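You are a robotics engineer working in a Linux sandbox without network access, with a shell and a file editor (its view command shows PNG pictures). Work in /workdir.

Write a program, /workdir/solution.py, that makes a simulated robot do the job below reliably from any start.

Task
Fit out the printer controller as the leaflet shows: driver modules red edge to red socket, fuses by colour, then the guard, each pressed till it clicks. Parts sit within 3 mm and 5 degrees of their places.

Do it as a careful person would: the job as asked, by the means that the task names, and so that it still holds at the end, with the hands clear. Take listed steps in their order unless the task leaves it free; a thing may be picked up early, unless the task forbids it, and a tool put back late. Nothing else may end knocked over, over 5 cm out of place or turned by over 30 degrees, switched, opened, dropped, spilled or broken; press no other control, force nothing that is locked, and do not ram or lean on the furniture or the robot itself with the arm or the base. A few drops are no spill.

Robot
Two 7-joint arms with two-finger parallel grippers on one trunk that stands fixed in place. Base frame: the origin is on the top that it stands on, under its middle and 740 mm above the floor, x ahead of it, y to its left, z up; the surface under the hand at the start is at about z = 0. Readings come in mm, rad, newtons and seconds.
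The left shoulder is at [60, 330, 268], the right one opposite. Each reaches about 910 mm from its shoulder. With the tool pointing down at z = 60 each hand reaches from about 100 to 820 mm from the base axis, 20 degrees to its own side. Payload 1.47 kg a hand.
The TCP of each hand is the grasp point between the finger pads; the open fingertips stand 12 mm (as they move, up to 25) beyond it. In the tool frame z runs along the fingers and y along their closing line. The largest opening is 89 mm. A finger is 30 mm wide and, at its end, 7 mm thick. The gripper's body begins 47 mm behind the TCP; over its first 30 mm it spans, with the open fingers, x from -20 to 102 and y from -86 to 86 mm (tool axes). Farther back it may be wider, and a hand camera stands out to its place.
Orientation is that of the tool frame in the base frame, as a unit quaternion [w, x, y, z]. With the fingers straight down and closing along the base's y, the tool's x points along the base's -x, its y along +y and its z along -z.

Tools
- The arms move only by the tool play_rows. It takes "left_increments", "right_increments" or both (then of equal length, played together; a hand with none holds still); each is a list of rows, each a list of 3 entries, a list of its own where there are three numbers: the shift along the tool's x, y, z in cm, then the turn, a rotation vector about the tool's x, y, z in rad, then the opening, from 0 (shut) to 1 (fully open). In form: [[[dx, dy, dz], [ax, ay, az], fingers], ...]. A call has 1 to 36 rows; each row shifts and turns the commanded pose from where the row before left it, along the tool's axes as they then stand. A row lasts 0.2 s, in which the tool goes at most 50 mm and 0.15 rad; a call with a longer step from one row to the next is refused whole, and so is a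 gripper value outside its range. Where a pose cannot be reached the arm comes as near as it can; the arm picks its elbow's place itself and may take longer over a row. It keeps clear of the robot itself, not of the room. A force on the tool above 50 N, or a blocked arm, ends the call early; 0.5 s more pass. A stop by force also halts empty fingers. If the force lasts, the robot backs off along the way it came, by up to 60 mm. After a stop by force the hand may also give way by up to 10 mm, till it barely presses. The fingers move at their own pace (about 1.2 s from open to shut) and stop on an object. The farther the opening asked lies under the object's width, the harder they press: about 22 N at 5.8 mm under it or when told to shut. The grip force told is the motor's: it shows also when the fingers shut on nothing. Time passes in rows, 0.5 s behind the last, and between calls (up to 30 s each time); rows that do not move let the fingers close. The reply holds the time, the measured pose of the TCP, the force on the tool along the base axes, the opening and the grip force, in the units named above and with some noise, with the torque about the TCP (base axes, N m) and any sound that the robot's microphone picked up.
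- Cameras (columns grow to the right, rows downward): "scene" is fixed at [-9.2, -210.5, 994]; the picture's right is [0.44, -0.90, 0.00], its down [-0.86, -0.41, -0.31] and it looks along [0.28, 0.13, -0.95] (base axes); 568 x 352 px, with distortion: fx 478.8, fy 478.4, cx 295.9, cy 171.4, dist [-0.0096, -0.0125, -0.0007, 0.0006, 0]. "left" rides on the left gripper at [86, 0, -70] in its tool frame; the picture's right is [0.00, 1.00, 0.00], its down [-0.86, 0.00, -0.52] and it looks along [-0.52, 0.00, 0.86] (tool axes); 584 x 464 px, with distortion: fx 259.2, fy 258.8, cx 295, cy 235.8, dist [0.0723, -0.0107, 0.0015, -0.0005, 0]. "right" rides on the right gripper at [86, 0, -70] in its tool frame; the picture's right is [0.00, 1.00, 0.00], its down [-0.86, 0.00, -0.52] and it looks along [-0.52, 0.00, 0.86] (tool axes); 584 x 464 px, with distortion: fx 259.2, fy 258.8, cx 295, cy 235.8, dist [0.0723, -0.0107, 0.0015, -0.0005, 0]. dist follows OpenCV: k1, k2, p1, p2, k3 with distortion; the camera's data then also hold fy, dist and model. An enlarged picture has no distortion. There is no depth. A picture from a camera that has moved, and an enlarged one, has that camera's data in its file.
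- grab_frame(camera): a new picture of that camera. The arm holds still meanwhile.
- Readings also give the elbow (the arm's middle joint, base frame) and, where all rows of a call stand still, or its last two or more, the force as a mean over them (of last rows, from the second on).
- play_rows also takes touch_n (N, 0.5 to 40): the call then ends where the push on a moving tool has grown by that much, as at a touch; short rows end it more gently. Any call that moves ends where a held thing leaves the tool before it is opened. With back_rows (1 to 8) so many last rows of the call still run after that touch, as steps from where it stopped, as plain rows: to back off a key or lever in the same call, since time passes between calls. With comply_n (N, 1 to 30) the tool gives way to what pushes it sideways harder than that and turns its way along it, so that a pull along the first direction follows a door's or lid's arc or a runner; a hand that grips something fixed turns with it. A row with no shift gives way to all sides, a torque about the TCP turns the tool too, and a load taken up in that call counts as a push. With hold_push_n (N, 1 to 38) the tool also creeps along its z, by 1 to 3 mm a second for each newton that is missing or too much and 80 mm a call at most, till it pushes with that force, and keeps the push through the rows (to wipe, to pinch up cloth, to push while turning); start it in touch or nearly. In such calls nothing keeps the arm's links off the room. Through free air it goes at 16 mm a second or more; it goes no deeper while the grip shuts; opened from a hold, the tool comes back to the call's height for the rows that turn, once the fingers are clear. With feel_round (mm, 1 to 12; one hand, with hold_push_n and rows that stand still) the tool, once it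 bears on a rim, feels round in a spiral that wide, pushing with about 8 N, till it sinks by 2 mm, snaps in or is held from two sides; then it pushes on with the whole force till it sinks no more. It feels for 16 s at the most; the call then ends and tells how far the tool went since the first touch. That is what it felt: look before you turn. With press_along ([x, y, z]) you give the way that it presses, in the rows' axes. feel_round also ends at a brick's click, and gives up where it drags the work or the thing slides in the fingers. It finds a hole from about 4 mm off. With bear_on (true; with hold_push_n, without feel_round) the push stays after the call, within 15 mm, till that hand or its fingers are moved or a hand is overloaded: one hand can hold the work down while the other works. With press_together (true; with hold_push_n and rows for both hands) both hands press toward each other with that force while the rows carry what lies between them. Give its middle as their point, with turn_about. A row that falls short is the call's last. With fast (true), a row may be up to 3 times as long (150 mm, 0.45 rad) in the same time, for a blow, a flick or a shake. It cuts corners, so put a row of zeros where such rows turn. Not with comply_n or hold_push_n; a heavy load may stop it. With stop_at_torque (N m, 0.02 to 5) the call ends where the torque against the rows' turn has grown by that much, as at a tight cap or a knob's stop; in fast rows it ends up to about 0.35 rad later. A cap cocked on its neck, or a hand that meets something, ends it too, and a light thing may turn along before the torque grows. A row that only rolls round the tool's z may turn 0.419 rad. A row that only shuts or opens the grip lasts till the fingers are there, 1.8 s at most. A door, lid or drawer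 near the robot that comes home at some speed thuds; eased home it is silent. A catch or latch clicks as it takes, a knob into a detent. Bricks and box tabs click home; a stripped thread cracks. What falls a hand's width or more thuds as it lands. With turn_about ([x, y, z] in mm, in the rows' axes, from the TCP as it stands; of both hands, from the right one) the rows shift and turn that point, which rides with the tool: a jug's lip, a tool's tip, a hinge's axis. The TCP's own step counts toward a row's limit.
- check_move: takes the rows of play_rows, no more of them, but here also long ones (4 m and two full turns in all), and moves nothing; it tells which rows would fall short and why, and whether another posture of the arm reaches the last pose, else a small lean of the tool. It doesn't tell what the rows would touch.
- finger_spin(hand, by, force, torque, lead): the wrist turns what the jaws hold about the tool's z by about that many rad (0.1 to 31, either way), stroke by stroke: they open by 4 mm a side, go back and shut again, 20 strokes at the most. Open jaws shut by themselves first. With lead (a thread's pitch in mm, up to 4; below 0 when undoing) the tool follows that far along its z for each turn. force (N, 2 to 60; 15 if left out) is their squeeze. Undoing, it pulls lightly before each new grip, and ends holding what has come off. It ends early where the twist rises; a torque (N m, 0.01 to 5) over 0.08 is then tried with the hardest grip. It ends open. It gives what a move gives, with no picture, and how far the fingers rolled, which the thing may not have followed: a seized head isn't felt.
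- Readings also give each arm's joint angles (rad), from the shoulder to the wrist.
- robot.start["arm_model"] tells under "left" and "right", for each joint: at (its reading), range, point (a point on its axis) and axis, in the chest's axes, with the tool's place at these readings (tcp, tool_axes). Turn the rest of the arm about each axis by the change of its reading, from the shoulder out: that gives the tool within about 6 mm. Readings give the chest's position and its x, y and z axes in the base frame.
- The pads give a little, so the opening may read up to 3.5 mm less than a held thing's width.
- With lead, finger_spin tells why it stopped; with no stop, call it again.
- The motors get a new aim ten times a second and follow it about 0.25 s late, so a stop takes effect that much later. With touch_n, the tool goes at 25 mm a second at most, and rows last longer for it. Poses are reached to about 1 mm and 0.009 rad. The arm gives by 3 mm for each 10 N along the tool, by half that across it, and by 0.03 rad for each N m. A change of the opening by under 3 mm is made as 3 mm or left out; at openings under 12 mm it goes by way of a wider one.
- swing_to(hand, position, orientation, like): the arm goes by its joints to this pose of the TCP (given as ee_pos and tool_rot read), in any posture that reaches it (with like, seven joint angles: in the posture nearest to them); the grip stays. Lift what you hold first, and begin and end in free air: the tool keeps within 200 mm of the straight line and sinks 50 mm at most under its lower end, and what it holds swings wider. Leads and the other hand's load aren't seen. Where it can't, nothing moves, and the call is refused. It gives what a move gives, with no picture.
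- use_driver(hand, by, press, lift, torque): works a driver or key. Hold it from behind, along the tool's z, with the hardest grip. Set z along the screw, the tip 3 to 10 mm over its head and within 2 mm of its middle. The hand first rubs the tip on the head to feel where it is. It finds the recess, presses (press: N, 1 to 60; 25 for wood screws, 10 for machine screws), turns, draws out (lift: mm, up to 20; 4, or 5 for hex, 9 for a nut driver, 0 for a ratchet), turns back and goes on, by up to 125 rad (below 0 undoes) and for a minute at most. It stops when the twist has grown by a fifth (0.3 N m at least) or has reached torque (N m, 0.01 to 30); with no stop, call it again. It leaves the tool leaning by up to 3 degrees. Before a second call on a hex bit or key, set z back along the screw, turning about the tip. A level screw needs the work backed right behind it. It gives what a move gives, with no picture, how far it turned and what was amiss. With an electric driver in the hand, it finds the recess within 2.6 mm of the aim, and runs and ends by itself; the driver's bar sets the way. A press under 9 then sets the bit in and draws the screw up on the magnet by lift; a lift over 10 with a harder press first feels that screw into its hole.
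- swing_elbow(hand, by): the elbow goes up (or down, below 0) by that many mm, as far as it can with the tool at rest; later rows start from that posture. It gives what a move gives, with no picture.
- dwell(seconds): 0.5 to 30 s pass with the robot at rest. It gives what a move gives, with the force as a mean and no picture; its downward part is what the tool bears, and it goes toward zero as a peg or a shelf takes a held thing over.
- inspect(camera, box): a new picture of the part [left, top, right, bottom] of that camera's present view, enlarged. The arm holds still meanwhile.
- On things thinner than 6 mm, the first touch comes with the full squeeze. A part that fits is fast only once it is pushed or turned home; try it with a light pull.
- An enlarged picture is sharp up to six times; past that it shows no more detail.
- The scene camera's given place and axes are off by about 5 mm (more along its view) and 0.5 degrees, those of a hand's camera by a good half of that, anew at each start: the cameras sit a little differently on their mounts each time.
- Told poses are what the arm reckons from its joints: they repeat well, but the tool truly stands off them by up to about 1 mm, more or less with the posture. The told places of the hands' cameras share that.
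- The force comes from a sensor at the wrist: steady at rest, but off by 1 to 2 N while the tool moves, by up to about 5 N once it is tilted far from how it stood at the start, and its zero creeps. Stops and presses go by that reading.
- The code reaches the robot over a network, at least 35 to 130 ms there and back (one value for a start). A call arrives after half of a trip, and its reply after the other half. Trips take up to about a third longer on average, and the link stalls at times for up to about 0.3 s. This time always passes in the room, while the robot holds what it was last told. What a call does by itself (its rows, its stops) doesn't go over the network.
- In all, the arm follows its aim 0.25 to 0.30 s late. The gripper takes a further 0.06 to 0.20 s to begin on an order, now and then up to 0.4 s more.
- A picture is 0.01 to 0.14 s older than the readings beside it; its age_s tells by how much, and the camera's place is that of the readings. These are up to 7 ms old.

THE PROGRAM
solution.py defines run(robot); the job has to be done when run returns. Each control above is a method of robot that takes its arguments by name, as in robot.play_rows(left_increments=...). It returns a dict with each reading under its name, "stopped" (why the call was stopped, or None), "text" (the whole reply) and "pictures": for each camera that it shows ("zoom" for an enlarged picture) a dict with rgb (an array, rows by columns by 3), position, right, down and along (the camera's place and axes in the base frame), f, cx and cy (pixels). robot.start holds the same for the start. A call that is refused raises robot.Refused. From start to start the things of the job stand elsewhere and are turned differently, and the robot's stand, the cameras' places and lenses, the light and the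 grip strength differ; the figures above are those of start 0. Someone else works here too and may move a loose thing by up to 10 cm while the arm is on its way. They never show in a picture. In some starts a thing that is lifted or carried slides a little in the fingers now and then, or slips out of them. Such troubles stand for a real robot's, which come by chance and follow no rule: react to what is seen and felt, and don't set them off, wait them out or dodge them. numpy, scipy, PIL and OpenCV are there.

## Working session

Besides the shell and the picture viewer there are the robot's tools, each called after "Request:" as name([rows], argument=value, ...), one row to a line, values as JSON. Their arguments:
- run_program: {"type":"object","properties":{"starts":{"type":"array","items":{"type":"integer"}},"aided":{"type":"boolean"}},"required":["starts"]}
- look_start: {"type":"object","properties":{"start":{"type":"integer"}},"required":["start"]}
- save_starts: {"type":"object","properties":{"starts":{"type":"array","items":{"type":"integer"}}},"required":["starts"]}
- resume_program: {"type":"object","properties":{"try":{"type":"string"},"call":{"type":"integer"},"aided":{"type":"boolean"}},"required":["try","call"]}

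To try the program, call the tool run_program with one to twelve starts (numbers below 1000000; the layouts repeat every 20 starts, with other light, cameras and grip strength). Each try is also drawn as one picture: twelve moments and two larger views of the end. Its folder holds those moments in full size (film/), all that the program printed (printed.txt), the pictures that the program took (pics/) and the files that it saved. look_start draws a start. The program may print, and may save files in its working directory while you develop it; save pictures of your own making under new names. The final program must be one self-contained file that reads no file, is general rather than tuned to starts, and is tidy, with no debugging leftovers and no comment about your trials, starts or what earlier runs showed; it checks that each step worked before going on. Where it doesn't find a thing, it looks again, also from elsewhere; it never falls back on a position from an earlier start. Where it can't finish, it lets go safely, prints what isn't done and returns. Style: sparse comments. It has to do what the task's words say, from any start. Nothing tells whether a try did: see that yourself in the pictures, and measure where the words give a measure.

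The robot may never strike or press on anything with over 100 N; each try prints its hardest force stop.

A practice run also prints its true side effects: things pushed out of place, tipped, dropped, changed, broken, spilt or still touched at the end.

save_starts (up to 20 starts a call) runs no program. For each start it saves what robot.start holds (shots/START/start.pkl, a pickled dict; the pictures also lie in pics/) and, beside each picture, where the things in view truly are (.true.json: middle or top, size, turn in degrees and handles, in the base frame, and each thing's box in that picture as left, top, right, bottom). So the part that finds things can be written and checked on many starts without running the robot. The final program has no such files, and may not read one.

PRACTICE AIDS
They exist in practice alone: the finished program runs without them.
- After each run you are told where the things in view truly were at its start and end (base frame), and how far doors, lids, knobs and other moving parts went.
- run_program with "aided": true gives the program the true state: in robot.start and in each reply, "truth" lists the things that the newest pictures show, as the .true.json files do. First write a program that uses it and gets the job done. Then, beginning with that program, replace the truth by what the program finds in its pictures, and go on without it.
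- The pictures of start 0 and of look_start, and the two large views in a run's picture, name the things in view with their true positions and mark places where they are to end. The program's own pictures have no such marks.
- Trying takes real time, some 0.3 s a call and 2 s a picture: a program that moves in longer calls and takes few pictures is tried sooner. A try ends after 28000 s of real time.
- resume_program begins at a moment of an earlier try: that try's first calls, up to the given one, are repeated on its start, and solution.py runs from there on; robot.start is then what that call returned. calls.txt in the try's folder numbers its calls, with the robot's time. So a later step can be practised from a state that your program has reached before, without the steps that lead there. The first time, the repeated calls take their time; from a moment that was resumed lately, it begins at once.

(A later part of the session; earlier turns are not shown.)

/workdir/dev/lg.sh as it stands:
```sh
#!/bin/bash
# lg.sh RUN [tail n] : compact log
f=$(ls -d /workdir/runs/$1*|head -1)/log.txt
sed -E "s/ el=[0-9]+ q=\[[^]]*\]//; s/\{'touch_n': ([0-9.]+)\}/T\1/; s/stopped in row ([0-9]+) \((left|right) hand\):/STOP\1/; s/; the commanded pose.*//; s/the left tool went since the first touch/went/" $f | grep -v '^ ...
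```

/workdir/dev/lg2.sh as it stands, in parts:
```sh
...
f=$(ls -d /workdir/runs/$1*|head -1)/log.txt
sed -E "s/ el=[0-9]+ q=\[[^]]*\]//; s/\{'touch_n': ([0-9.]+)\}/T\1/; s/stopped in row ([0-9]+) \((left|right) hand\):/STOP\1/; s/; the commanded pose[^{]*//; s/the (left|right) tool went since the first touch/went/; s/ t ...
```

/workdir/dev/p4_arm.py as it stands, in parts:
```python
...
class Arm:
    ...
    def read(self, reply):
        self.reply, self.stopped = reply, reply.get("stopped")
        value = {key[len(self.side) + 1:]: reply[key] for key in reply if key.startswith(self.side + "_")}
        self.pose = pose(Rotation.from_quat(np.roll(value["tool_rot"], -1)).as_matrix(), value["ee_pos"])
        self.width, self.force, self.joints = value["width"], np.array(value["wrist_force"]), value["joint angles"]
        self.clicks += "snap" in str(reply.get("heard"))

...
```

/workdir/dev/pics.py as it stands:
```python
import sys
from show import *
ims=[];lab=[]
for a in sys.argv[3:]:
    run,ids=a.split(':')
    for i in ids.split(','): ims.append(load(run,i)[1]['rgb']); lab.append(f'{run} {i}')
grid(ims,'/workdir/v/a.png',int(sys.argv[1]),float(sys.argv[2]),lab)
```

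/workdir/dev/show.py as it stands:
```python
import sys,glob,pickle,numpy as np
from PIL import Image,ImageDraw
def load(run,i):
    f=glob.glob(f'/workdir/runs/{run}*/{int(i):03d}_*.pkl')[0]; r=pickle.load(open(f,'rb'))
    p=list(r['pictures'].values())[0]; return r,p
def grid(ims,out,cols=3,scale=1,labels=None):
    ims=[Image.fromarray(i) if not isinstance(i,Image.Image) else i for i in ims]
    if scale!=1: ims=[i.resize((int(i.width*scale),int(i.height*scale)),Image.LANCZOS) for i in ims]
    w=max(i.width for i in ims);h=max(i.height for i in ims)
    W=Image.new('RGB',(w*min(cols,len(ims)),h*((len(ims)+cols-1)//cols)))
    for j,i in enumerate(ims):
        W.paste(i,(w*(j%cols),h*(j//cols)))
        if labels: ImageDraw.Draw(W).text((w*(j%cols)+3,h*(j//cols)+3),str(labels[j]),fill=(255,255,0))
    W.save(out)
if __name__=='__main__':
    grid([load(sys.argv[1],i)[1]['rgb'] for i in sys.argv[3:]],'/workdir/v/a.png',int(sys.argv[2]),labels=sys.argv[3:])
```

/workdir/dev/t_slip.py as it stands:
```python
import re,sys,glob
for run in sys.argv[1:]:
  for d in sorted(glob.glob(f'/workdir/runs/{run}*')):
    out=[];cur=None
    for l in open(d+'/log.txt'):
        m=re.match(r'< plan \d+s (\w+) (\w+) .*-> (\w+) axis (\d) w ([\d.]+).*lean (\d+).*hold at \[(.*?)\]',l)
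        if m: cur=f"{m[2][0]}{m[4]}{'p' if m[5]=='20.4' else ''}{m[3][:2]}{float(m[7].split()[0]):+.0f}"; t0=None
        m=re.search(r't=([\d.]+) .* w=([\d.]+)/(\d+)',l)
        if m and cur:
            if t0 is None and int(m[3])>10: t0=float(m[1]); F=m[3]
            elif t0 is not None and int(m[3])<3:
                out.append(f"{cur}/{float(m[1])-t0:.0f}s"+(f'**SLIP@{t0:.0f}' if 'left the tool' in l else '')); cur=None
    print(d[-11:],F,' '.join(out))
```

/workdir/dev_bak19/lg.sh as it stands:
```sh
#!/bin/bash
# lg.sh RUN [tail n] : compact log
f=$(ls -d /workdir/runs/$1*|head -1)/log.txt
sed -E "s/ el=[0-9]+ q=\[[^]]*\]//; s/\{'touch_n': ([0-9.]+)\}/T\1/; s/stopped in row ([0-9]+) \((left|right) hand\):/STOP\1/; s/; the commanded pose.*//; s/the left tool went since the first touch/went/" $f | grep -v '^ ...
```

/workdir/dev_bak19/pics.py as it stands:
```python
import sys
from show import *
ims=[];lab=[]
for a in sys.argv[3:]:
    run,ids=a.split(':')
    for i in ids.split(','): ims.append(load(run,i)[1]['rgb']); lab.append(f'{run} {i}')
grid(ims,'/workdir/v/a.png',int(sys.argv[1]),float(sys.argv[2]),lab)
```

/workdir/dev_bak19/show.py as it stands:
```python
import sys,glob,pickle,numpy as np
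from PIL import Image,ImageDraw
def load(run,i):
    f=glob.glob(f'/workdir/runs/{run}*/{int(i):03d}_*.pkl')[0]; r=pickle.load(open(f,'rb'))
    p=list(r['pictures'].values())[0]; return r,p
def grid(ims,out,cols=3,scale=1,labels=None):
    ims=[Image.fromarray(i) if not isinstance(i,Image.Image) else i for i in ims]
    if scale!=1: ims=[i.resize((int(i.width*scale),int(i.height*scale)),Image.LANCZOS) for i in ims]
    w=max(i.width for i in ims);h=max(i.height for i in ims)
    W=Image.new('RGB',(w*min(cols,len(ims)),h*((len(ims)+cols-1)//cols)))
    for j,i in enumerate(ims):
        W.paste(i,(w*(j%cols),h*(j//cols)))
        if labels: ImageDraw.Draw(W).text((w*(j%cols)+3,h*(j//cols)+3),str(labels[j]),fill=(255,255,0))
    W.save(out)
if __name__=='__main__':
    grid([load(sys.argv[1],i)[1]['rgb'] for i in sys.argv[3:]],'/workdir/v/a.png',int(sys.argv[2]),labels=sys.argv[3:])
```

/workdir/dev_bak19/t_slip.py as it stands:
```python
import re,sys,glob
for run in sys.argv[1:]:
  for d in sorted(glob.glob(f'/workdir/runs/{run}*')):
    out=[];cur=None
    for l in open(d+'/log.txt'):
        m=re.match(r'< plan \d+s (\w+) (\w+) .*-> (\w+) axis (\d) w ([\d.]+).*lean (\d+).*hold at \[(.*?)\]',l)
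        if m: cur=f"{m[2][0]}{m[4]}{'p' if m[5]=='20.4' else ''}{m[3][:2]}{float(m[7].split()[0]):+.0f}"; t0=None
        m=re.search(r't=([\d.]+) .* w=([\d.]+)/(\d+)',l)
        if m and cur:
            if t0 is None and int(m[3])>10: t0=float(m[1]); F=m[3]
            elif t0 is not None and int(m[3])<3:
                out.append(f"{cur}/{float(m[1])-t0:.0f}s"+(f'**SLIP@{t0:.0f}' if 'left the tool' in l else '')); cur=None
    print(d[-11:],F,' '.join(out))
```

```bash
cd /workdir/dev; ./lg.sh 021_start27 | grep -n -E "TROUBLE|< plan" | cut -c1-170; grep -v "^>" ../runs/021_start27/log.txt | tail -32 | cut -c1-230
```

```text
41:< plan 4s blue module at [242.   5.  27.] tilt 1 -> seat axis 1 w 15.0 open 24.0 lean 1 twist -48 hold at [ 0.   0.  21.5] phi 0
96:< plan 10s blue module at [162.  42.  16.] tilt 98 -> stand axis 1 w 20.4 open 29.4 lean 38 twist -139 hold at [-5.   0.  28.2] phi 60
127:< plan 4s blue module at [391. 285.  17.] tilt 0 -> seat axis 1 w 15.0 open 24.0 lean 0 twist -125 hold at [ 0.   0.  21.5] phi 0
186:< plan 12s blue module at [230.  53.  16.] tilt 97 -> lay axis 1 w 20.4 open 29.4 lean 33 twist -6 hold at [-5.   0.  23.7] phi 130
190:!!! TROUBLE in pick: the blue module is no longer where it was z#37
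221:< plan 12s blue module at [276.  15.  16.] tilt 97 -> lay axis 2 w 23.0 open 32.0 lean 7 twist 82 hold at [ 0.   0.  26.7] phi 90
251:< plan 4s blue module at [390. 276.   7.] tilt 97 -> stand axis 1 w 15.0 open 24.0 lean 57 twist 105 hold at [-9.   0.  27.5] phi 40
281:< plan 3s blue module at [389. 284.  17.] tilt 0 -> seat axis 1 w 15.0 open 24.0 lean 5 twist 91 hold at [ 5.   0.  22.2] phi 5
332:< plan 15s gold module at [162.  99.   9.] tilt 102 -> lay axis 2 w 23.0 open 32.0 lean 12 twist 55 hold at [ 5.   0.  20.7] phi 90
364:< plan 5s gold module at [387. 276.   9.] tilt 102 -> stand axis 0 w 15.3 open 24.3 lean 42 twist -95 hold at [-5.   0.  29.7] phi 60
394:< plan 4s gold module at [391. 286.  17.] tilt 0 -> seat axis 1 w 15.0 open 24.0 lean 0 twist -55 hold at [ 0.   0.  21.5] phi 0
451:< plan 2s NONE
468:< plan 2s NONE
472:!!! TROUBLE in shove: the red fuse is no longer where it was z#86
489:< plan 2s NONE
491:< plan 5s red fuse at [308. -28.   3.] tilt 85 -> lay axis 2 w 19.0 open 23.5 lean 5 twist 64 hold at [-15.    0.   23.7] phi 90
506:!!! TROUBLE in deliver: the left arm was stopped: STOP1 the held thing left the tool
523:< plan 5s red fuse at [403. 376.   2.] tilt 87 -> lay axis 0 w 19.2 open 28.2 lean 2 twist 17 hold at [ 0.   0.  23.7] phi 85
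555:< plan 3s red fuse at [390. 279.   3.] tilt 86 -> stand axis 0 w 19.2 open 28.2 lean 61 twist 104 hold at [-12.    0.   24.5] phi 25
627:< plan 2s red fuse at [299.  48.  24.] tilt 0 -> seat axis 1 w 5.4 open 14.4 lean 0 twist -59 hold at [ 0.   0.  21.1] phi 0
686:< plan 4s blue fuse at [313.  69.  12.] tilt 87 -> lay axis 2 w 19.0 open 28.0 lean 3 twist -64 hold at [ 5.   0.  23.7] phi 90
693:!!! TROUBLE in pick: the fingers did not close squarely on the blue fuse z#125
707:< plan 3s blue fuse at [324.  66.  11.] tilt 85 -> stand axis 0 w 19.2 open 28.2 lean 60 twist 28 hold at [-15.    0.   20.7] phi 25
803:!!! TROUBLE in stand_fuse: the fuse does not go into the stand z#142
   height 7.54
[677] l 5  t=1275.4 p=[317.7, 43.0, 49.7] w=19.0/24 F=[0.2, 0.4, -0.5] el=384 q=[0.2, 1.1, 1.0, 1.6, 2.6, -1.3, -2.2]  
   track blue fuse 0.88 d=[-0.02 -0.01 -0.01] 0.7deg zoom#141
< check_held 0s G [-15.    0.3  20.6] turned 0.0
   refit board 0.73 d=[-0.49 -0.98 -0.25] 0.9deg zoom#141
[679] l 4 {'touch_n': 4} t=1277.5 p=[318.8, 42.9, 46.2] w=19.0/24 F=[0.1, 0.5, -0.5] el=382 q=[0.2, 1.1, 1.0, 1.6, 2.6, -1.3, -2.2]  
[680] l 6  t=1279.3 p=[319.1, 42.8, 45.8] w=19.0/24 F=[0.1, 0.3, -0.2] el=381 q=[0.2, 1.1, 1.0, 1.6, 2.6, -1.3, -2.2]  
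[681] l 6  t=1281.1 p=[319.2, 42.5, 45.8] w=19.0/24 F=[0.2, 0.2, -0.4] el=381 q=[0.2, 1.1, 1.0, 1.6, 2.6, -1.3, -2.2]  
   track blue fuse 0.91 d=[-0.02  0.03  0.02] 0.7deg zoom#142
< check_held 0s G [-15.    0.3  20.6] turned 0.0
   refit board 0.74 d=[0.02 0.69 0.34] 0.7deg zoom#142
< line_up 11s miss [ 0.43  0.14 -8.98] 0.6deg
   height 8.98
[683] l 12 {'touch_n': 3.5} t=1283.5 p=[319.5, 42.4, 44.1] w=19.0/24 F=[0.2, 0.3, 0.2] el=380 q=[0.2, 1.1, 1.0, 1.5, 2.6, -1.3, -2.2] stopped in row 5 (left hand): the force on the tool changed by as much as was asked; the command
   height 7.33
[684] l 5  t=1285.0 p=[319.5, 42.3, 49.5] w=19.0/24 F=[-0.1, 0.4, -0.5] el=383 q=[0.2, 1.1, 1.0, 1.6, 2.6, -1.3, -2.2]  
!!! TROUBLE in stand_fuse: the fuse does not go into the stand z#142
[685] l 7  t=1287.0 p=[319.5, 41.7, 74.7] w=19.0/23 F=[0.1, 0.5, -0.7] el=394 q=[0.2, 1.0, 1.0, 1.5, 2.6, -1.3, -2.2]  
[686] l 6  t=1288.8 p=[319.7, 42.4, 105.1] w=19.0/24 F=[0.1, 0.0, -0.7] el=406 q=[0.1, 1.0, 1.0, 1.5, 2.6, -1.4, -2.2]  
[687] check: ['row 5, 6, 7, 8, 9, 10 (row 5: joint 6, 7 at its end (1 is at the shoulder); short by 4.0 mm and 0.035 rad; another posture of the arm reaches the last pose)']
[689] l 18  t=1293.2 p=[329.6, 250.0, 330.7] w=19.0/23 F=[0.0, -0.3, -0.3] el=533 q=[-1.3, 0.5, 2.1, 2.0, 2.7, -1.5, -2.5]  
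   locate controller 0.24 5 [ 249. -154.   39.] zoom#144
   locate leaflet 0.30 8 [583. -16.   0.] zoom#144
   locate board 0.96 63 [238.  40.   9.] zoom#144
[693] l 4  t=1305.3 p=[329.8, 249.7, 400.6] w=19.0/24 F=[-0.2, -0.2, 0.0] el=547 q=[-1.3, 0.4, 2.1, 1.7, 2.8, -1.7, -2.7]  
[695] l 3  t=1306.6 p=[329.8, 249.7, 399.4] w=19.0/24 F=[-0.2, -0.4, -0.1] el=547 q=[-1.3, 0.4, 2.1, 1.7, 2.8, -1.7, -2.7]  
[697] l 3  t=1307.9 p=[329.6, 249.5, 400.6] w=19.0/24 F=[-0.2, -0.3, 0.0] el=547 q=[-1.3, 0.4, 2.1, 1.7, 2.8, -1.7, -2.7]  
[699] l 3  t=1309.2 p=[329.7, 249.5, 399.5] w=19.0/24 F=[-0.2, -0.4, -0.1] el=547 q=[-1.3, 0.4, 2.1, 1.7, 2.8, -1.7, -2.7]  
[701] l 3  t=1310.5 p=[329.6, 249.5, 400.5] w=19.0/24 F=[-0.1, -0.3, 0.0] el=547 q=[-1.3, 0.4, 2.1, 1.7, 2.8, -1.7, -2.7]  
[703] l 3  t=1311.8 p=[329.6, 249.5, 400.5] w=19.0/24 F=[-0.1, -0.3, 0.0] el=547 q=[-1.3, 0.4, 2.1, 1.7, 2.8, -1.7, -2.7]  
[705] l 3  t=1313.1 p=[329.6, 249.6, 399.3] w=19.0/24 F=[-0.1, -0.2, 0.0] el=546 q=[-1.3, 0.4, 2.1, 1.7, 2.8, -1.7, -2.7]  
[707] l 3  t=1314.4 p=[329.6, 249.6, 399.3] w=19.0/24 F=[0.0, 0.0, -0.1] el=546 q=[-1.3, 0.4, 2.1, 1.7, 2.8, -1.7, -2.7]  
```

```bash
cd /workdir/dev; ./lg.sh 021_start25 | grep -n -E "TROUBLE|< plan|< shove|locate contr" | cut -c1-170
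```

```text
4:   locate controller 0.56 64 [ 224. -140.   39.] zoom#1
12:   locate controller 0.72 60 [ 220. -141.   39.] zoom#6
41:< plan 4s blue module at [205.  52.  28.] tilt 0 -> seat axis 1 w 15.0 open 24.0 lean 0 twist -31 hold at [ 0.   0.  21.5] phi 0
99:< plan 29s blue module at [238.  65.  17.] tilt 97 -> lay axis 2 w 23.0 open 32.0 lean 7 twist -19 hold at [ 5.   0.  21.4] phi 90
114:!!! TROUBLE in put_aside: the left arm was stopped: STOP17 the held thing left the tool
121:   locate controller 0.70 56 [ 220. -141.   39.] zoom#28
150:< plan 9s blue module at [354. 368.   9.] tilt 102 -> stand axis 0 w 15.3 open 24.3 lean 42 twist -8 hold at [-5.   0.  29.7] phi 60
180:< plan 3s blue module at [392. 331.  18.] tilt 1 -> seat axis 1 w 15.0 open 24.0 lean 1 twist 125 hold at [ 0.   0.  21.5] phi 0
235:< plan 11s blue module at [266.  30.  17.] tilt 97 -> lay axis 2 w 23.0 open 27.5 lean 7 twist -10 hold at [-5.   0.  19.9] phi 90
261:< plan 4s blue module at [384. 335.   8.] tilt 97 -> stand axis 1 w 15.0 open 24.0 lean 57 twist -95 hold at [-5.   0.  27.5] phi 40
296:< plan 4s blue module at [389. 330.  18.] tilt 0 -> seat axis 1 w 15.0 open 24.0 lean 5 twist 55 hold at [ 0.   0.  22.2] phi 5
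361:< plan 3s gold module at [209. 112.  28.] tilt 1 -> seat axis 1 w 15.0 open 24.0 lean 1 twist -38 hold at [ 0.   0.  21.5] phi 0
409:< plan 2s red fuse at [295.  47.  24.] tilt 0 -> seat axis 1 w 5.4 open 14.4 lean 0 twist -43 hold at [ 0.   0.  21.1] phi 0
483:< plan 4s blue fuse at [315. 114.  12.] tilt 86 -> lay axis 2 w 19.0 open 28.0 lean 4 twist 44 hold at [-9.   0.  23.7] phi 90
494:!!! TROUBLE in pick: the fingers did not close squarely on the blue fuse z#78
501:   locate controller 0.64 55 [ 220. -141.   39.] zoom#80
509:< plan 6s blue fuse at [315. 123.  12.] tilt 87 -> lay axis 2 w 19.0 open 28.0 lean 3 twist 43 hold at [-9.   0.  23.7] phi 90
516:!!! TROUBLE in pick: the fingers did not close squarely on the blue fuse z#83
523:   locate controller 0.67 55 [ 220. -141.   39.] zoom#85
530:< plan 6s blue fuse at [314. 131.  12.] tilt 88 -> lay axis 0 w 19.2 open 28.2 lean 4 twist -49 hold at [ 9.  0. 23.] phi 85
562:< plan 3s blue fuse at [389. 336.   3.] tilt 86 -> stand axis 0 w 19.2 open 28.2 lean 61 twist -85 hold at [-12.   0.  26.] phi 25
576:!!! TROUBLE in deliver: the left arm was stopped: STOP22 the held thing left the tool
581:   locate controller 0.65 56 [ 220. -141.   39.] zoom#96
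594:< plan 1s NONE
609:< shove 65s 
612:< plan 1s NONE
630:< shove 86s 
633:< plan 1s NONE
652:< shove 77s 
655:< plan 1s NONE
666:< shove 51s 
669:< plan 1s NONE
680:< shove 48s 
683:< plan 1s NONE
698:< shove 58s 
701:< plan 1s NONE
713:< shove 59s 
716:< plan 1s NONE
732:< shove 47s 
735:< plan 2s NONE
754:< shove 52s 
762:   locate controller 0.43 3 [575. -81.  39.] zoom#132
765:!!! TROUBLE in survey: the controller is not to be seen z#132
770:   locate controller 0.66 56 [ 220. -141.   39.] zoom#134
783:< plan 1s NONE
804:< shove 39s 
805:< plan 1s NONE
806:!!! TROUBLE in take: the blue fuse cannot be gripped where it lies z#140
813:   locate controller 0.66 56 [ 220. -141.   39.] zoom#142
826:< plan 1s NONE
847:< shove 43s 
848:< plan 1s NONE
849:!!! TROUBLE in take: the blue fuse cannot be gripped where it lies z#148
856:   locate controller 0.65 55 [ 221. -141.   39.] zoom#150
869:< plan 1s NONE
890:< shove 42s 
891:< plan 1s NONE
892:!!! TROUBLE in take: the blue fuse cannot be gripped where it lies z#156
899:   locate controller 0.64 57 [ 220. -141.   39.] zoom#158
916:!!! TROUBLE in survey: no blue fuse is to be seen z#171
```

```bash
cd /workdir/dev; W=175 ./lg.sh 021_start25 | sed -n '483,494p;509,516p;562,612p' | grep -v -E "locate|check:" | sed -E 's/ t=[0-9.]+//' | cut -c1-150; python3 t_slip.py 021_start25 2>&1 | tail -5
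```

```text
< plan 4s blue fuse at [315. 114.  12.] tilt 86 -> lay axis 2 w 19.0 open 28.0 lean 4 twist 44 hold at [-9.   0.  23.7] phi 90
[441] l 15  p=[324.1, 117.9, 120.3] w=27.6/0 F=[0.1, -0.9, -0.4]  
[442] l 14 T5 p=[323.8, 117.6, 61.2] w=27.6/0 F=[0.2, -0.8, -0.1]  
   track blue fuse 0.90 d=[-0.07 -0.04  0.04] 0.8deg zoom#78
[444] l 6 T4 p=[322.8, 118.0, 46.4] w=27.6/0 F=[0.2, -0.7, -0.3]  
[445] l 6  p=[323.9, 117.2, 46.5] w=27.6/0 F=[0.3, -0.7, -0.4]  
[446] l 6  p=[324.2, 118.5, 46.1] w=27.6/0 F=[0.1, -0.8, -0.2]  
[447] l 6  p=[323.4, 117.9, 46.2] w=27.6/0 F=[0.2, -0.6, -0.5]  
[448] l 17 T3.5 p=[323.7, 117.8, 33.4] w=27.6/0 F=[0.1, -0.3, 1.1]  
[449] l 3  p=[323.6, 117.9, 33.5] w=27.6/0 F=[0.3, -0.4, 0.0]  
[450] l 4  p=[325.0, 116.4, 37.3] w=7.1/8 F=[-1.0, -2.5, 6.6]  
!!! TROUBLE in pick: the fingers did not close squarely on the blue fuse z#78
< plan 6s blue fuse at [315. 123.  12.] tilt 87 -> lay axis 2 w 19.0 open 28.0 lean 3 twist 43 hold at [-9.   0.  23.7] phi 90
[467] l 11  p=[323.6, 127.0, 165.5] w=28.1/0 F=[0.3, -0.9, -0.9]  
[468] l 23 T5 p=[322.5, 127.1, 60.4] w=28.1/0 F=[0.8, -0.8, -0.5]  
   track blue fuse 0.90 d=[ 0.01 -0.06 -0.02] 0.7deg zoom#83
[470] l 6 T4 p=[323.0, 127.0, 45.9] w=28.1/0 F=[0.3, -0.5, -0.5]  
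[471] l 16 T3.5 p=[322.5, 126.9, 33.5] w=28.1/0 F=[0.3, -0.5, -0.4] STOP15 the force on the tool changed by as much as was asked
[472] l 4  p=[323.8, 124.8, 37.3] w=7.1/10 F=[-0.6, -1.8, 7.4]  
!!! TROUBLE in pick: the fingers did not close squarely on the blue fuse z#83
< plan 3s blue fuse at [389. 336.   3.] tilt 86 -> stand axis 0 w 19.2 open 28.2 lean 61 twist -85 hold at [-12.   0.  26.] phi 25
[517] l 19  p=[385.5, 353.1, 80.2] w=28.3/0 F=[0.4, -0.7, -0.6]  
[518] l 8 T5 p=[385.0, 352.8, 51.4] w=28.3/0 F=[0.3, -0.4, -0.3]  
   track blue fuse 0.56 d=[-1.57  0.46 -0.  ] 0.5deg zoom#93
[520] l 6 T4 p=[384.1, 355.3, 36.4] w=28.3/0 F=[0.7, -0.6, -0.2]  
[521] l 16 T3.5 p=[384.7, 355.5, 24.5] w=28.3/0 F=[0.1, -0.5, 0.4] STOP14 the force on the tool changed by as much as was asked
[522] l 4  p=[384.6, 355.5, 24.6] w=19.1/21 F=[0.1, -0.9, 0.6]  
[523] l 7  p=[384.9, 355.3, 49.4] w=19.1/21 F=[0.3, -0.6, -0.3]  
[524] l 5  p=[384.4, 355.3, 69.8] w=19.1/21 F=[0.8, -0.6, -0.3]  
   track blue fuse 0.84 d=[-0.06 -0.18  0.03] 0.7deg zoom#94
< check_held 1s G [-10.2   0.   25.8] turned 0.1
< pick 23s 
< take 26s 
[528] l 24  p=[321.0, 109.7, 234.3] w=8.7/0 F=[0.1, -0.1, -0.6] STOP22 the held thing left the tool
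!!! TROUBLE in deliver: the left arm was stopped: STOP22 the held thing left the tool
[529] l 4  p=[321.2, 109.7, 234.5] w=14.0/0 F=[-0.1, -0.2, -0.4]  
< recover 2s 
< use 0s 
[531] l 27  p=[270.5, -0.2, 329.5] w=14.0/0 F=[0.4, -0.2, 0.0]  
[535] l 11  p=[113.1, -116.5, 123.3] w=88.3/0 F=[0.6, -0.4, -0.3]  
[538] l 19  p=[148.0, -137.9, 123.9] w=88.3/0 F=[0.3, -0.3, -0.6]  
   find blue fuse 2 [ 137. -115.    6.] 0.37 143 tilt 1 zoom#98
[541] l 19  p=[161.6, -101.6, 123.3] w=88.3/0 F=[0.3, -0.6, 0.0]  
   find blue fuse 3 [ 137. -115.    6.] 0.41 138 tilt 1 zoom#99
[544] l 27  p=[124.9, -134.8, 123.4] w=88.3/0 F=[0.1, -0.8, -0.1]  
   find blue fuse 4 [ 137. -115.    6.] 0.40 126 tilt 3 zoom#100
[547] l 19  p=[162.4, -122.8, 123.9] w=88.3/0 F=[0.2, -0.2, 0.1]  
   find blue fuse 5 [ 137. -115.    6.] 0.81 127 tilt 180 zoom#101
< survey 75s 
< plan 1s NONE
[551] l 27  p=[131.3, -135.0, 119.9] w=0.0/16 F=[0.3, -0.2, -0.4]  
[552] l 16 T5 p=[131.2, -134.6, 53.9] w=0.0/17 F=[0.1, -0.2, 0.0]  
   track blue fuse 0.83 d=[-0.13 -0.08 -0.09] 0.3deg zoom#102
[554] l 6 T4 p=[130.7, -134.8, 38.9] w=0.0/17 F=[0.2, -0.6, 0.0]  
[555] l 6  p=[131.7, -134.8, 38.8] w=0.0/17 F=[-0.1, -0.2, -0.5]  
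[556] l 12 T3.5 p=[131.8, -135.2, 34.9] w=0.0/17 F=[0.0, -0.2, 0.5] STOP7 the force on the tool changed by as much as was asked
[557] l 3  p=[131.7, -135.0, 34.9] w=0.0/17 F=[-0.1, -0.1, 0.2]  
[558] l 18 T3.5 p=[139.9, -103.8, 35.3] w=0.0/17 F=[0.0, -0.3, -0.6]  
[559] l 9  p=[139.6, -104.1, 60.6] w=0.0/17 F=[0.1, -0.3, -0.2]  
[561] l 12  p=[119.5, -88.4, 120.6] w=88.8/0 F=[0.0, -0.3, -0.1]  
[564] l 19  p=[154.3, -108.7, 120.7] w=88.8/0 F=[0.1, 0.0, -0.4]  
   find blue fuse 2 [145. -88.   7.] 0.38 150 tilt 1 zoom#104
[567] l 19  p=[166.2, -72.2, 120.6] w=88.8/0 F=[0.0, 0.1, -0.4]  
   find blue fuse 3 [145. -88.   7.] 0.91 133 tilt 179 zoom#105
< shove 65s 
< take 141s 
< use 0s 
< plan 1s NONE
021_start25 21 m1se+0/39s m2la+5/8s**SLIP@230 m0st-5/18s m1se+0/46s m2la-5/22s m1st-5/22s m1se+0/58s m1se+0/37s f1se+0/81s f0la+9/19s f0st-12/9s**SLIP@1034
```

```bash
cd /workdir/dev; python3 pics.py 4 0.6 021_start25:78,83,93,94,95,98,99,100; cat t_top.py | head -20
```

```text
from t_common import *
from scipy.spatial import ConvexHull
def top(j,mid,span=120,extra=(),px=460):
    im=np.full((px,px,3),90,np.uint8); s=px/span
    def P(p): return np.c_[px/2-(p[:,1]-mid[1])*s,px/2-(p[:,0]-mid[0])*s]
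    items=[]
    for t in j.things():
        col={'blue':(60,90,255),'gold':(230,200,40),'red':(240,50,50),'controller':(40,140,60),'board':(190,150,100),'leaflet':(230,230,230),'orange':(255,130,0)}[t.model.colour]
        for c in apply(t.pose,corners(t.model.solid)): items.append((c[:,2].max(),c,col))
    for T,b in extra:
        for c in apply(T,corners(b)): items.append((999,c,None))
    for z,c,col in sorted(items,key=lambda i:i[0]):
        q=P(c); q=q[ConvexHull(q).vertices].round().astype(np.int32)
        if col: cv2.fillPoly(im,[q],col)
        cv2.polylines(im,[q],True,(0,0,0) if col else (0,255,255),1)
    return im
if __name__=='__main__':
    ims=[];lab=[]
    for a in sys.argv[1:]:
        run,name,*st=a.split(':'); j=scene_of(run,*st,cls=Job); j.loose=j.found
```

View /workdir/v/a.png

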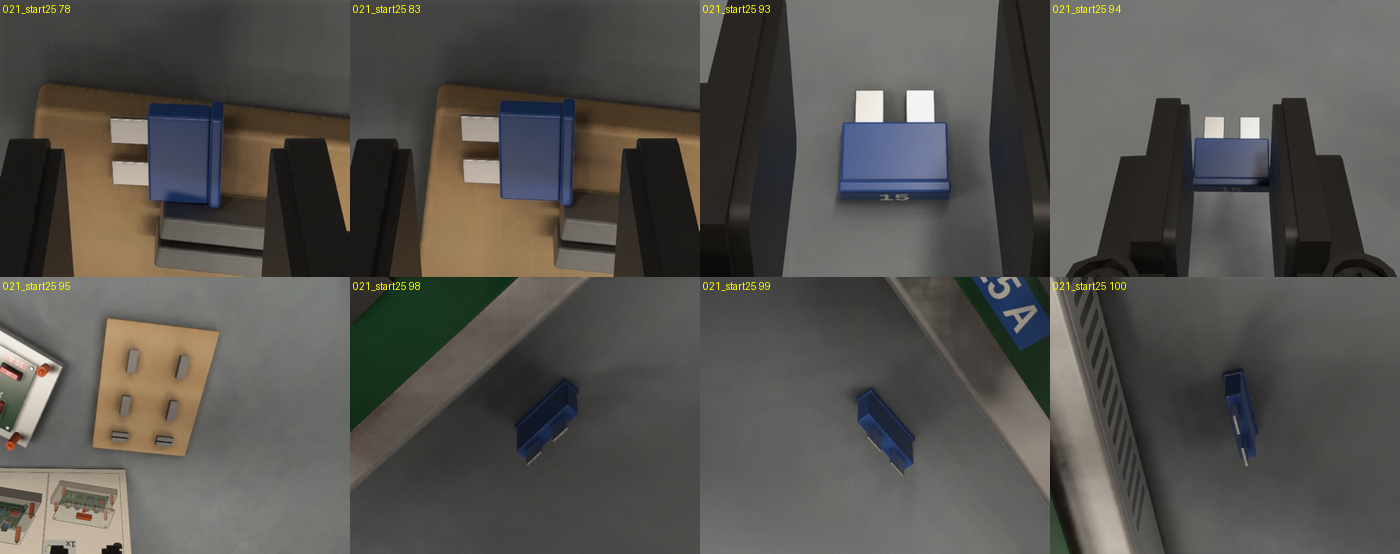

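```bash
cd /workdir/dev; for r in ../runs/01[3-9]_* ../runs/021_*; do [ -f $r/log.txt ] && awk -v r=$(basename $r) '/^< plan.*fuse.*axis 2/{p=$0; w=1} w&&/TROUBLE|^< (lay|stand_fuse)/{print r, substr(p,index(p,"lean")), "=>", substr($0,1,70); w=0}' $r/log.txt; done; echo; for s in 22 27; do W=175 ./lg.sh 021_start$s | grep -B95 -m1 "does not go into the stand" | grep -E "plan|height|line_up|refit|check_held|T3.5" | cut -c1-130 | tail -32; echo; done
```

```text
016_start22 lean 4 twist -24 hold at [-9.   0.  24.7] phi 90 => !!! TROUBLE in pick: the fingers did not close squarely on the red fus
016_start22 lean 3 twist -24 hold at [-5.   0.  24.7] phi 90 => !!! TROUBLE in pick: the fingers did not close squarely on the red fus
016_start22 lean 4 twist -25 hold at [-5.   0.  24.7] phi 90 => !!! TROUBLE in pick: the fingers did not close squarely on the red fus
019_start22 lean 5 twist -23 hold at [-9.   0.  23.7] phi 90 => !!! TROUBLE in check_held: the red fuse does not lie in the fingers as
019_start22 lean 3 twist 89 hold at [-12.    0.   23.7] phi 90 => !!! TROUBLE in pick: the left arm was stopped: stopped in row 4 (left 
019_start22 lean 3 twist 72 hold at [-12.    0.   23.7] phi 90 => < lay 17s 
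019_start27 lean 3 twist -65 hold at [ 5.   0.  23.7] phi 90 => < lay 17s 
019_start27 lean 28 twist -111 hold at [-9.   0.  24.5] phi 90 => < lay 14s 
021_start22 lean 5 twist -23 hold at [-12.    0.   23.7] phi 90 => < lay 26s 
021_start23 lean 5 twist -76 hold at [ 5.   0.  23.7] phi 90 => < lay 25s 
021_start25 lean 4 twist 44 hold at [-9.   0.  23.7] phi 90 => !!! TROUBLE in pick: the fingers did not close squarely on the blue fu
021_start25 lean 3 twist 43 hold at [-9.   0.  23.7] phi 90 => !!! TROUBLE in pick: the fingers did not close squarely on the blue fu
021_start27 lean 5 twist 64 hold at [-15.    0.   23.7] phi 90 => !!! TROUBLE in deliver: the left arm was stopped: stopped in row 1 (le
021_start27 lean 3 twist -64 hold at [ 5.   0.  23.7] phi 90 => !!! TROUBLE in pick: the fingers did not close squarely on the blue fu

< line_up 6s miss [-0.02  0.35 -9.02] 0.3deg
   height 9.02
[522] l 12 T3.5 t=1018.1 p=[368.0, 86.1, 50.9] w=19.1/20 F=[0.0, 0.5, 0.4] STOP6 the force on the tool changed by as much as was a
   height 5.42
< check_held 0s G [-12.3   0.   26.5] turned 0.1
   refit board 0.64 d=[-0.03 -0.01  0.07] 0.2deg zoom#111
< check_held 0s G [-12.3   0.   26.5] turned 0.1
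   refit board 0.60 d=[0.29 0.41 0.11] 0.2deg zoom#112
< line_up 15s miss [-0.19  0.24 -9.34] 0.7deg
   height 9.34
[530] l 12 T3.5 t=1029.9 p=[370.1, 86.0, 50.9] w=19.1/21 F=[-0.3, 0.4, 0.5] STOP6 the force on the tool changed by as much as was 
   height 5.24
< check_held 0s G [-12.3   0.   26.5] turned 0.1
   refit board 0.66 d=[ 0.1  -1.55  0.23] 0.5deg zoom#113
< check_held 0s G [-12.3   0.   26.5] turned 0.1
   refit board 0.61 d=[-0.33  1.57 -0.31] 0.7deg zoom#114
< check_held 0s G [-12.3   0.   26.5] turned 0.1
   refit board 0.57 d=[ 0.03 -0.04  0.04] 0.2deg zoom#115
< line_up 14s miss [ 0.21  0.38 -8.99] 0.1deg
   height 8.99
[538] l 12 T3.5 t=1040.2 p=[368.3, 85.6, 51.0] w=19.1/21 F=[-0.1, 0.5, 0.7] STOP6 the force on the tool changed by as much as was 
   height 5.39
< check_held 0s G [-12.3   0.   26.5] turned 0.1
   refit board 0.64 d=[-0.06 -0.01  0.13] 0.1deg zoom#116
< check_held 0s G [-12.3   0.   26.5] turned 0.1
   refit board 0.61 d=[ 0.56 -0.05  0.38] 0.2deg zoom#117
< check_held 0s G [-12.3   0.   26.5] turned 0.1
   refit board 0.61 d=[ 0.11 -1.88 -0.03] 0.0deg zoom#118
< line_up 20s miss [ 0.09 -0.01 -9.2 ] 0.2deg
   height 9.20
[548] l 12 T3.5 t=1053.4 p=[371.5, 84.7, 50.9] w=19.1/21 F=[-0.4, 0.7, 0.4] STOP6 the force on the tool changed by as much as was 
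   height 4.80

< check_held 0s G [-15.    0.3  20.6] turned 0.0
   refit board 0.84 d=[ 0.25  0.42 -0.01] 0.6deg zoom#135
< check_held 0s G [-15.    0.3  20.6] turned 0.0
   refit board 0.76 d=[ 0.04 -0.03 -0.07] 0.1deg zoom#136
< line_up 23s miss [ 0.29  0.18 -8.98] 0.2deg
   height 8.98
[660] l 12 T3.5 t=1251.7 p=[318.8, 42.1, 44.2] w=19.0/24 F=[-0.2, 0.4, 0.4] STOP5 the force on the tool changed by as much as was 
   height 7.13
< check_held 0s G [-15.    0.3  20.6] turned 0.0
   refit board 0.69 d=[-0.3  -0.57 -0.24] 0.8deg zoom#137
< check_held 0s G [-15.    0.3  20.6] turned 0.0
   refit board 0.79 d=[ 0.09 -0.1   0.17] 0.1deg zoom#138
< line_up 15s miss [ 0.25 -0.23 -8.94] 0.1deg
   height 8.94
[668] l 12 T3.5 t=1263.0 p=[319.6, 42.4, 44.0] w=19.0/23 F=[-0.1, 0.2, 0.4] STOP5 the force on the tool changed by as much as was 
   height 6.98
< check_held 0s G [-15.    0.3  20.6] turned 0.0
   refit board 0.67 d=[-0.71  1.29 -0.23] 0.5deg zoom#139
< check_held 0s G [-15.    0.3  20.6] turned 0.0
   refit board 0.76 d=[ 0.3   0.14 -0.11] 0.1deg zoom#140
< line_up 13s miss [ 0.01  0.   -9.29] 0.2deg
   height 9.29
[676] l 12 T3.5 t=1273.8 p=[317.9, 42.9, 44.2] w=19.0/24 F=[0.1, 0.3, 0.2] STOP5 the force on the tool changed by as much as was a
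   height 7.54
< check_held 0s G [-15.    0.3  20.6] turned 0.0
   refit board 0.73 d=[-0.49 -0.98 -0.25] 0.9deg zoom#141
< check_held 0s G [-15.    0.3  20.6] turned 0.0
   refit board 0.74 d=[0.02 0.69 0.34] 0.7deg zoom#142
< line_up 11s miss [ 0.43  0.14 -8.98] 0.6deg
   height 8.98
[683] l 12 T3.5 t=1283.5 p=[319.5, 42.4, 44.1] w=19.0/24 F=[0.2, 0.3, 0.2] STOP5 the force on the tool changed by as much as was a
   height 7.33
```

```bash
cd /workdir/dev; python3 pics.py 4 0.6 021_start22:107,110,112,117 021_start27:134,136,138,141; W=175 ./lg.sh 021_start22 | grep -B150 -m1 "does not go into the stand" | grep -E "< plan" | tail -1;  W=175 ./lg.sh 021_start22 | grep -A130 -m1 "does not go into the stand" | grep -E "plan|TROUBLE|height|find|check_held" | cut -c1-150
```

```text
< plan 3s red fuse at [348. 368.   3.] tilt 87 -> stand axis 0 w 19.2 open 28.2 lean 62 twist 106 hold at [-12.    0.   25.2] phi 25
!!! TROUBLE in stand_fuse: the fuse does not go into the stand z#118
< check_held 12s G [-12.3   0.   26.5] turned 0.1
< check_held 1s G [-12.3   0.   26.5] turned 0.1
   height 7.80
   height -0.76
   find red fuse 2 [388. 381.   4.] 0.92 226 tilt 87 zoom#124
   find red fuse 2 [388. 382.   3.] 0.94 230 tilt 88 zoom#128
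   find blue fuse 2 [346. 141.  26.] 0.78 66 tilt 1 zoom#130
< plan 4s red fuse at [387. 381.   3.] tilt 88 -> stand axis 0 w 19.2 open 28.2 lean 53 twist -84 hold at [-12.    0.   25.2] phi 35
< check_held 1s G [-11.4  -0.1  25.8] turned 1.0
< check_held 0s G [-11.4  -0.   25.8] turned 0.2
< check_held 0s G [-11.8  -0.5  26.4] turned 1.4
< check_held 0s G [-11.8  -0.3  26.4] turned 1.4
   height 9.00
   height 5.70
< check_held 0s G [-11.8  -0.3  26.4] turned 1.4
< check_held 0s G [-11.8  -0.3  26.4] turned 1.4
< check_held 0s G [-11.8  -0.3  26.4] turned 1.4
   height 9.05
   height 5.15
< check_held 0s G [-11.8  -0.3  26.4] turned 1.4
< check_held 0s G [-11.8  -0.3  26.4] turned 1.4
   height 9.26
   height 5.06
< check_held 0s G [-11.8  -0.3  26.4] turned 1.4
< check_held 0s G [-11.8  -0.3  26.4] turned 1.4
   height 9.59
   height -0.81
```

View /workdir/v/a.png

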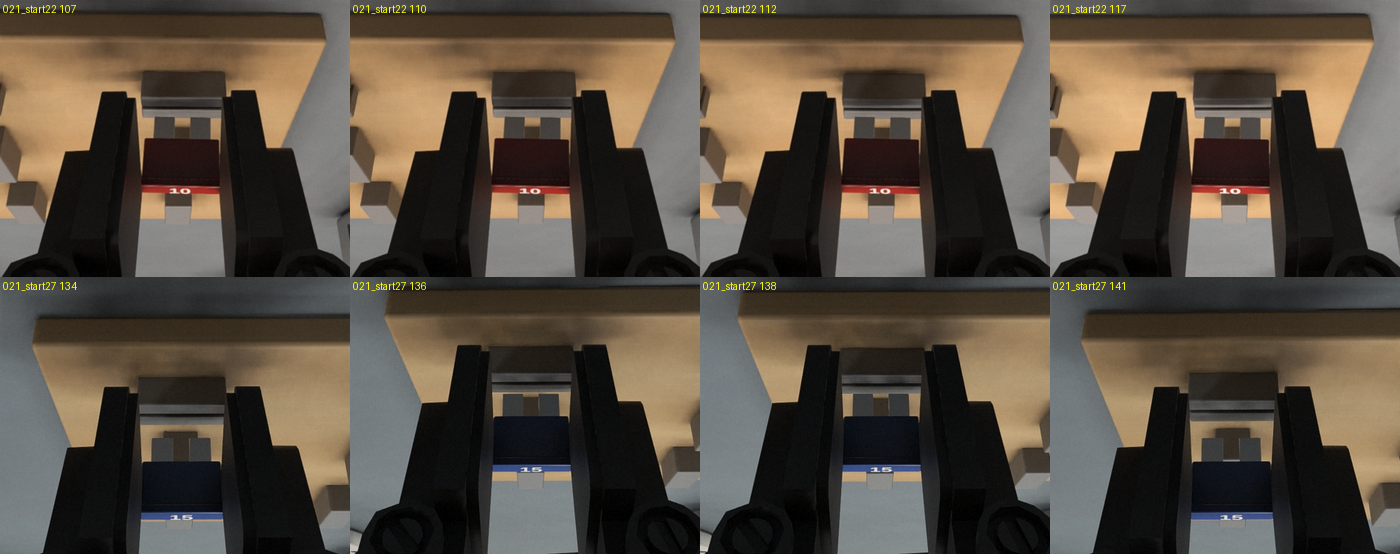

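```bash
cd /workdir/dev; cat > t_touch.py <<'E'
import re,glob,sys,numpy as np,pickle
from scipy.spatial.transform import Rotation as R
for d in sorted(glob.glob('/workdir/runs/'+sys.argv[1]+'*')):
    L=open(d+'/log.txt').read().split('\n'); out=[]
    for i,l in enumerate(L):
        if l.startswith('< plan') and '-> seat' in l: name=l.split()[4]
        if l.startswith('< line_up'):
            miss=np.array(re.search(r'miss \[(.*)\]',l)[1].split(),float)
            k=i+1; hs=[]; went=None; snap=False; ps=[]
            while k<len(L) and not L[k].startswith(('> line_up','< insert','< stand','!!!')):
                if 'height' in L[k]: hs.append(float(L[k].split()[1]))
                if (m:=re.search(r"touch': \[(.*?)\]",L[k])): went=np.array(m[1].split(','),float)
                if (m:=re.search(r" p=\[(.*?)\]",L[k])) and 'w=' in L[k] and not snap: ps.append(np.array(m[1].split(','),float))
                snap|='snap' in L[k]; k+=1
            if not snap and went is None: continue
            z=int(re.findall(r'zoom#(\d+)',''.join(L[i-12:i]))[-1]); r=pickle.load(open(glob.glob(f'{d}/{z:03d}_zoom.pkl')[0],'rb')); s=r['camera']
            M=R.from_quat(np.roll(r[s+'_tool_rot'],-1)).as_matrix()
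            tot=(ps[-1]-np.array(r[s+'_ee_pos'])-miss)@M
            out.append(f"{name[0]} h{hs[1]:.1f} x{tot[0]:+.1f} y{tot[1]:+.1f}{' F' if went is not None else ''}{'' if snap else ' NO'}")
    print(d[-7:],' | '.join(out))
E
python3 t_touch.py 021
```

```text
_start0 m h6.2 x-0.3 y-0.3 F | m h5.8 x-2.0 y+0.4 F | m h6.1 x+0.4 y+0.1 F | m h5.9 x-1.3 y-0.1 F | f h5.5 x-1.2 y+0.5 F | f h8.0 x+1.0 y+1.0 F | g h3.7 x-0.6 y-0.2
start22 m h7.2 x+0.6 y+0.7 F | m h6.8 x-0.3 y+0.4 F | m h7.6 x-0.3 y-0.2 F | m h5.5 x+0.3 y-0.1 F | f h3.5 x-0.8 y+0.4 | f h6.9 x+1.0 y-0.3 F | g h2.5 x-0.2 y-0.1
start23 m h6.7 x-1.1 y-0.3 F | m h6.0 x-2.2 y-0.1 F | m h6.2 x-1.0 y+0.3 F | m h6.4 x-0.1 y-0.3 F | f h7.3 x+0.6 y-0.5 F | f h6.9 x+0.1 y-0.2 F | g h7.1 x-0.5 y+0.0
start24 m h6.6 x-0.2 y-0.8 F | m h7.1 x-3.5 y-2.1 F NO | m h6.5 x-1.4 y+0.3 F | m h7.0 x-0.3 y+0.3 F | m h7.7 x+0.5 y-0.2 F | m h7.0 x+0.7 y+0.2 F | f h7.3 x-0.0 y+0.4 F | f h7.5 x+0.2 y-0.3 F | g h3.6 x+0.2 y+0.2
start25 m h6.6 x-0.6 y+0.3 F | m h7.0 x+1.2 y+0.0 F | m h6.6 x+0.7 y-0.1 F | m h6.6 x-0.1 y+0.9 F | f h6.6 x-0.1 y-0.2 F
start27 m h7.3 x+0.7 y-0.1 F | m h6.8 x+0.1 y-0.0 F | m h6.2 x-0.5 y+0.4 F | m h7.3 x-0.1 y+0.4 F | f h7.8 x+0.6 y-0.3 F
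```

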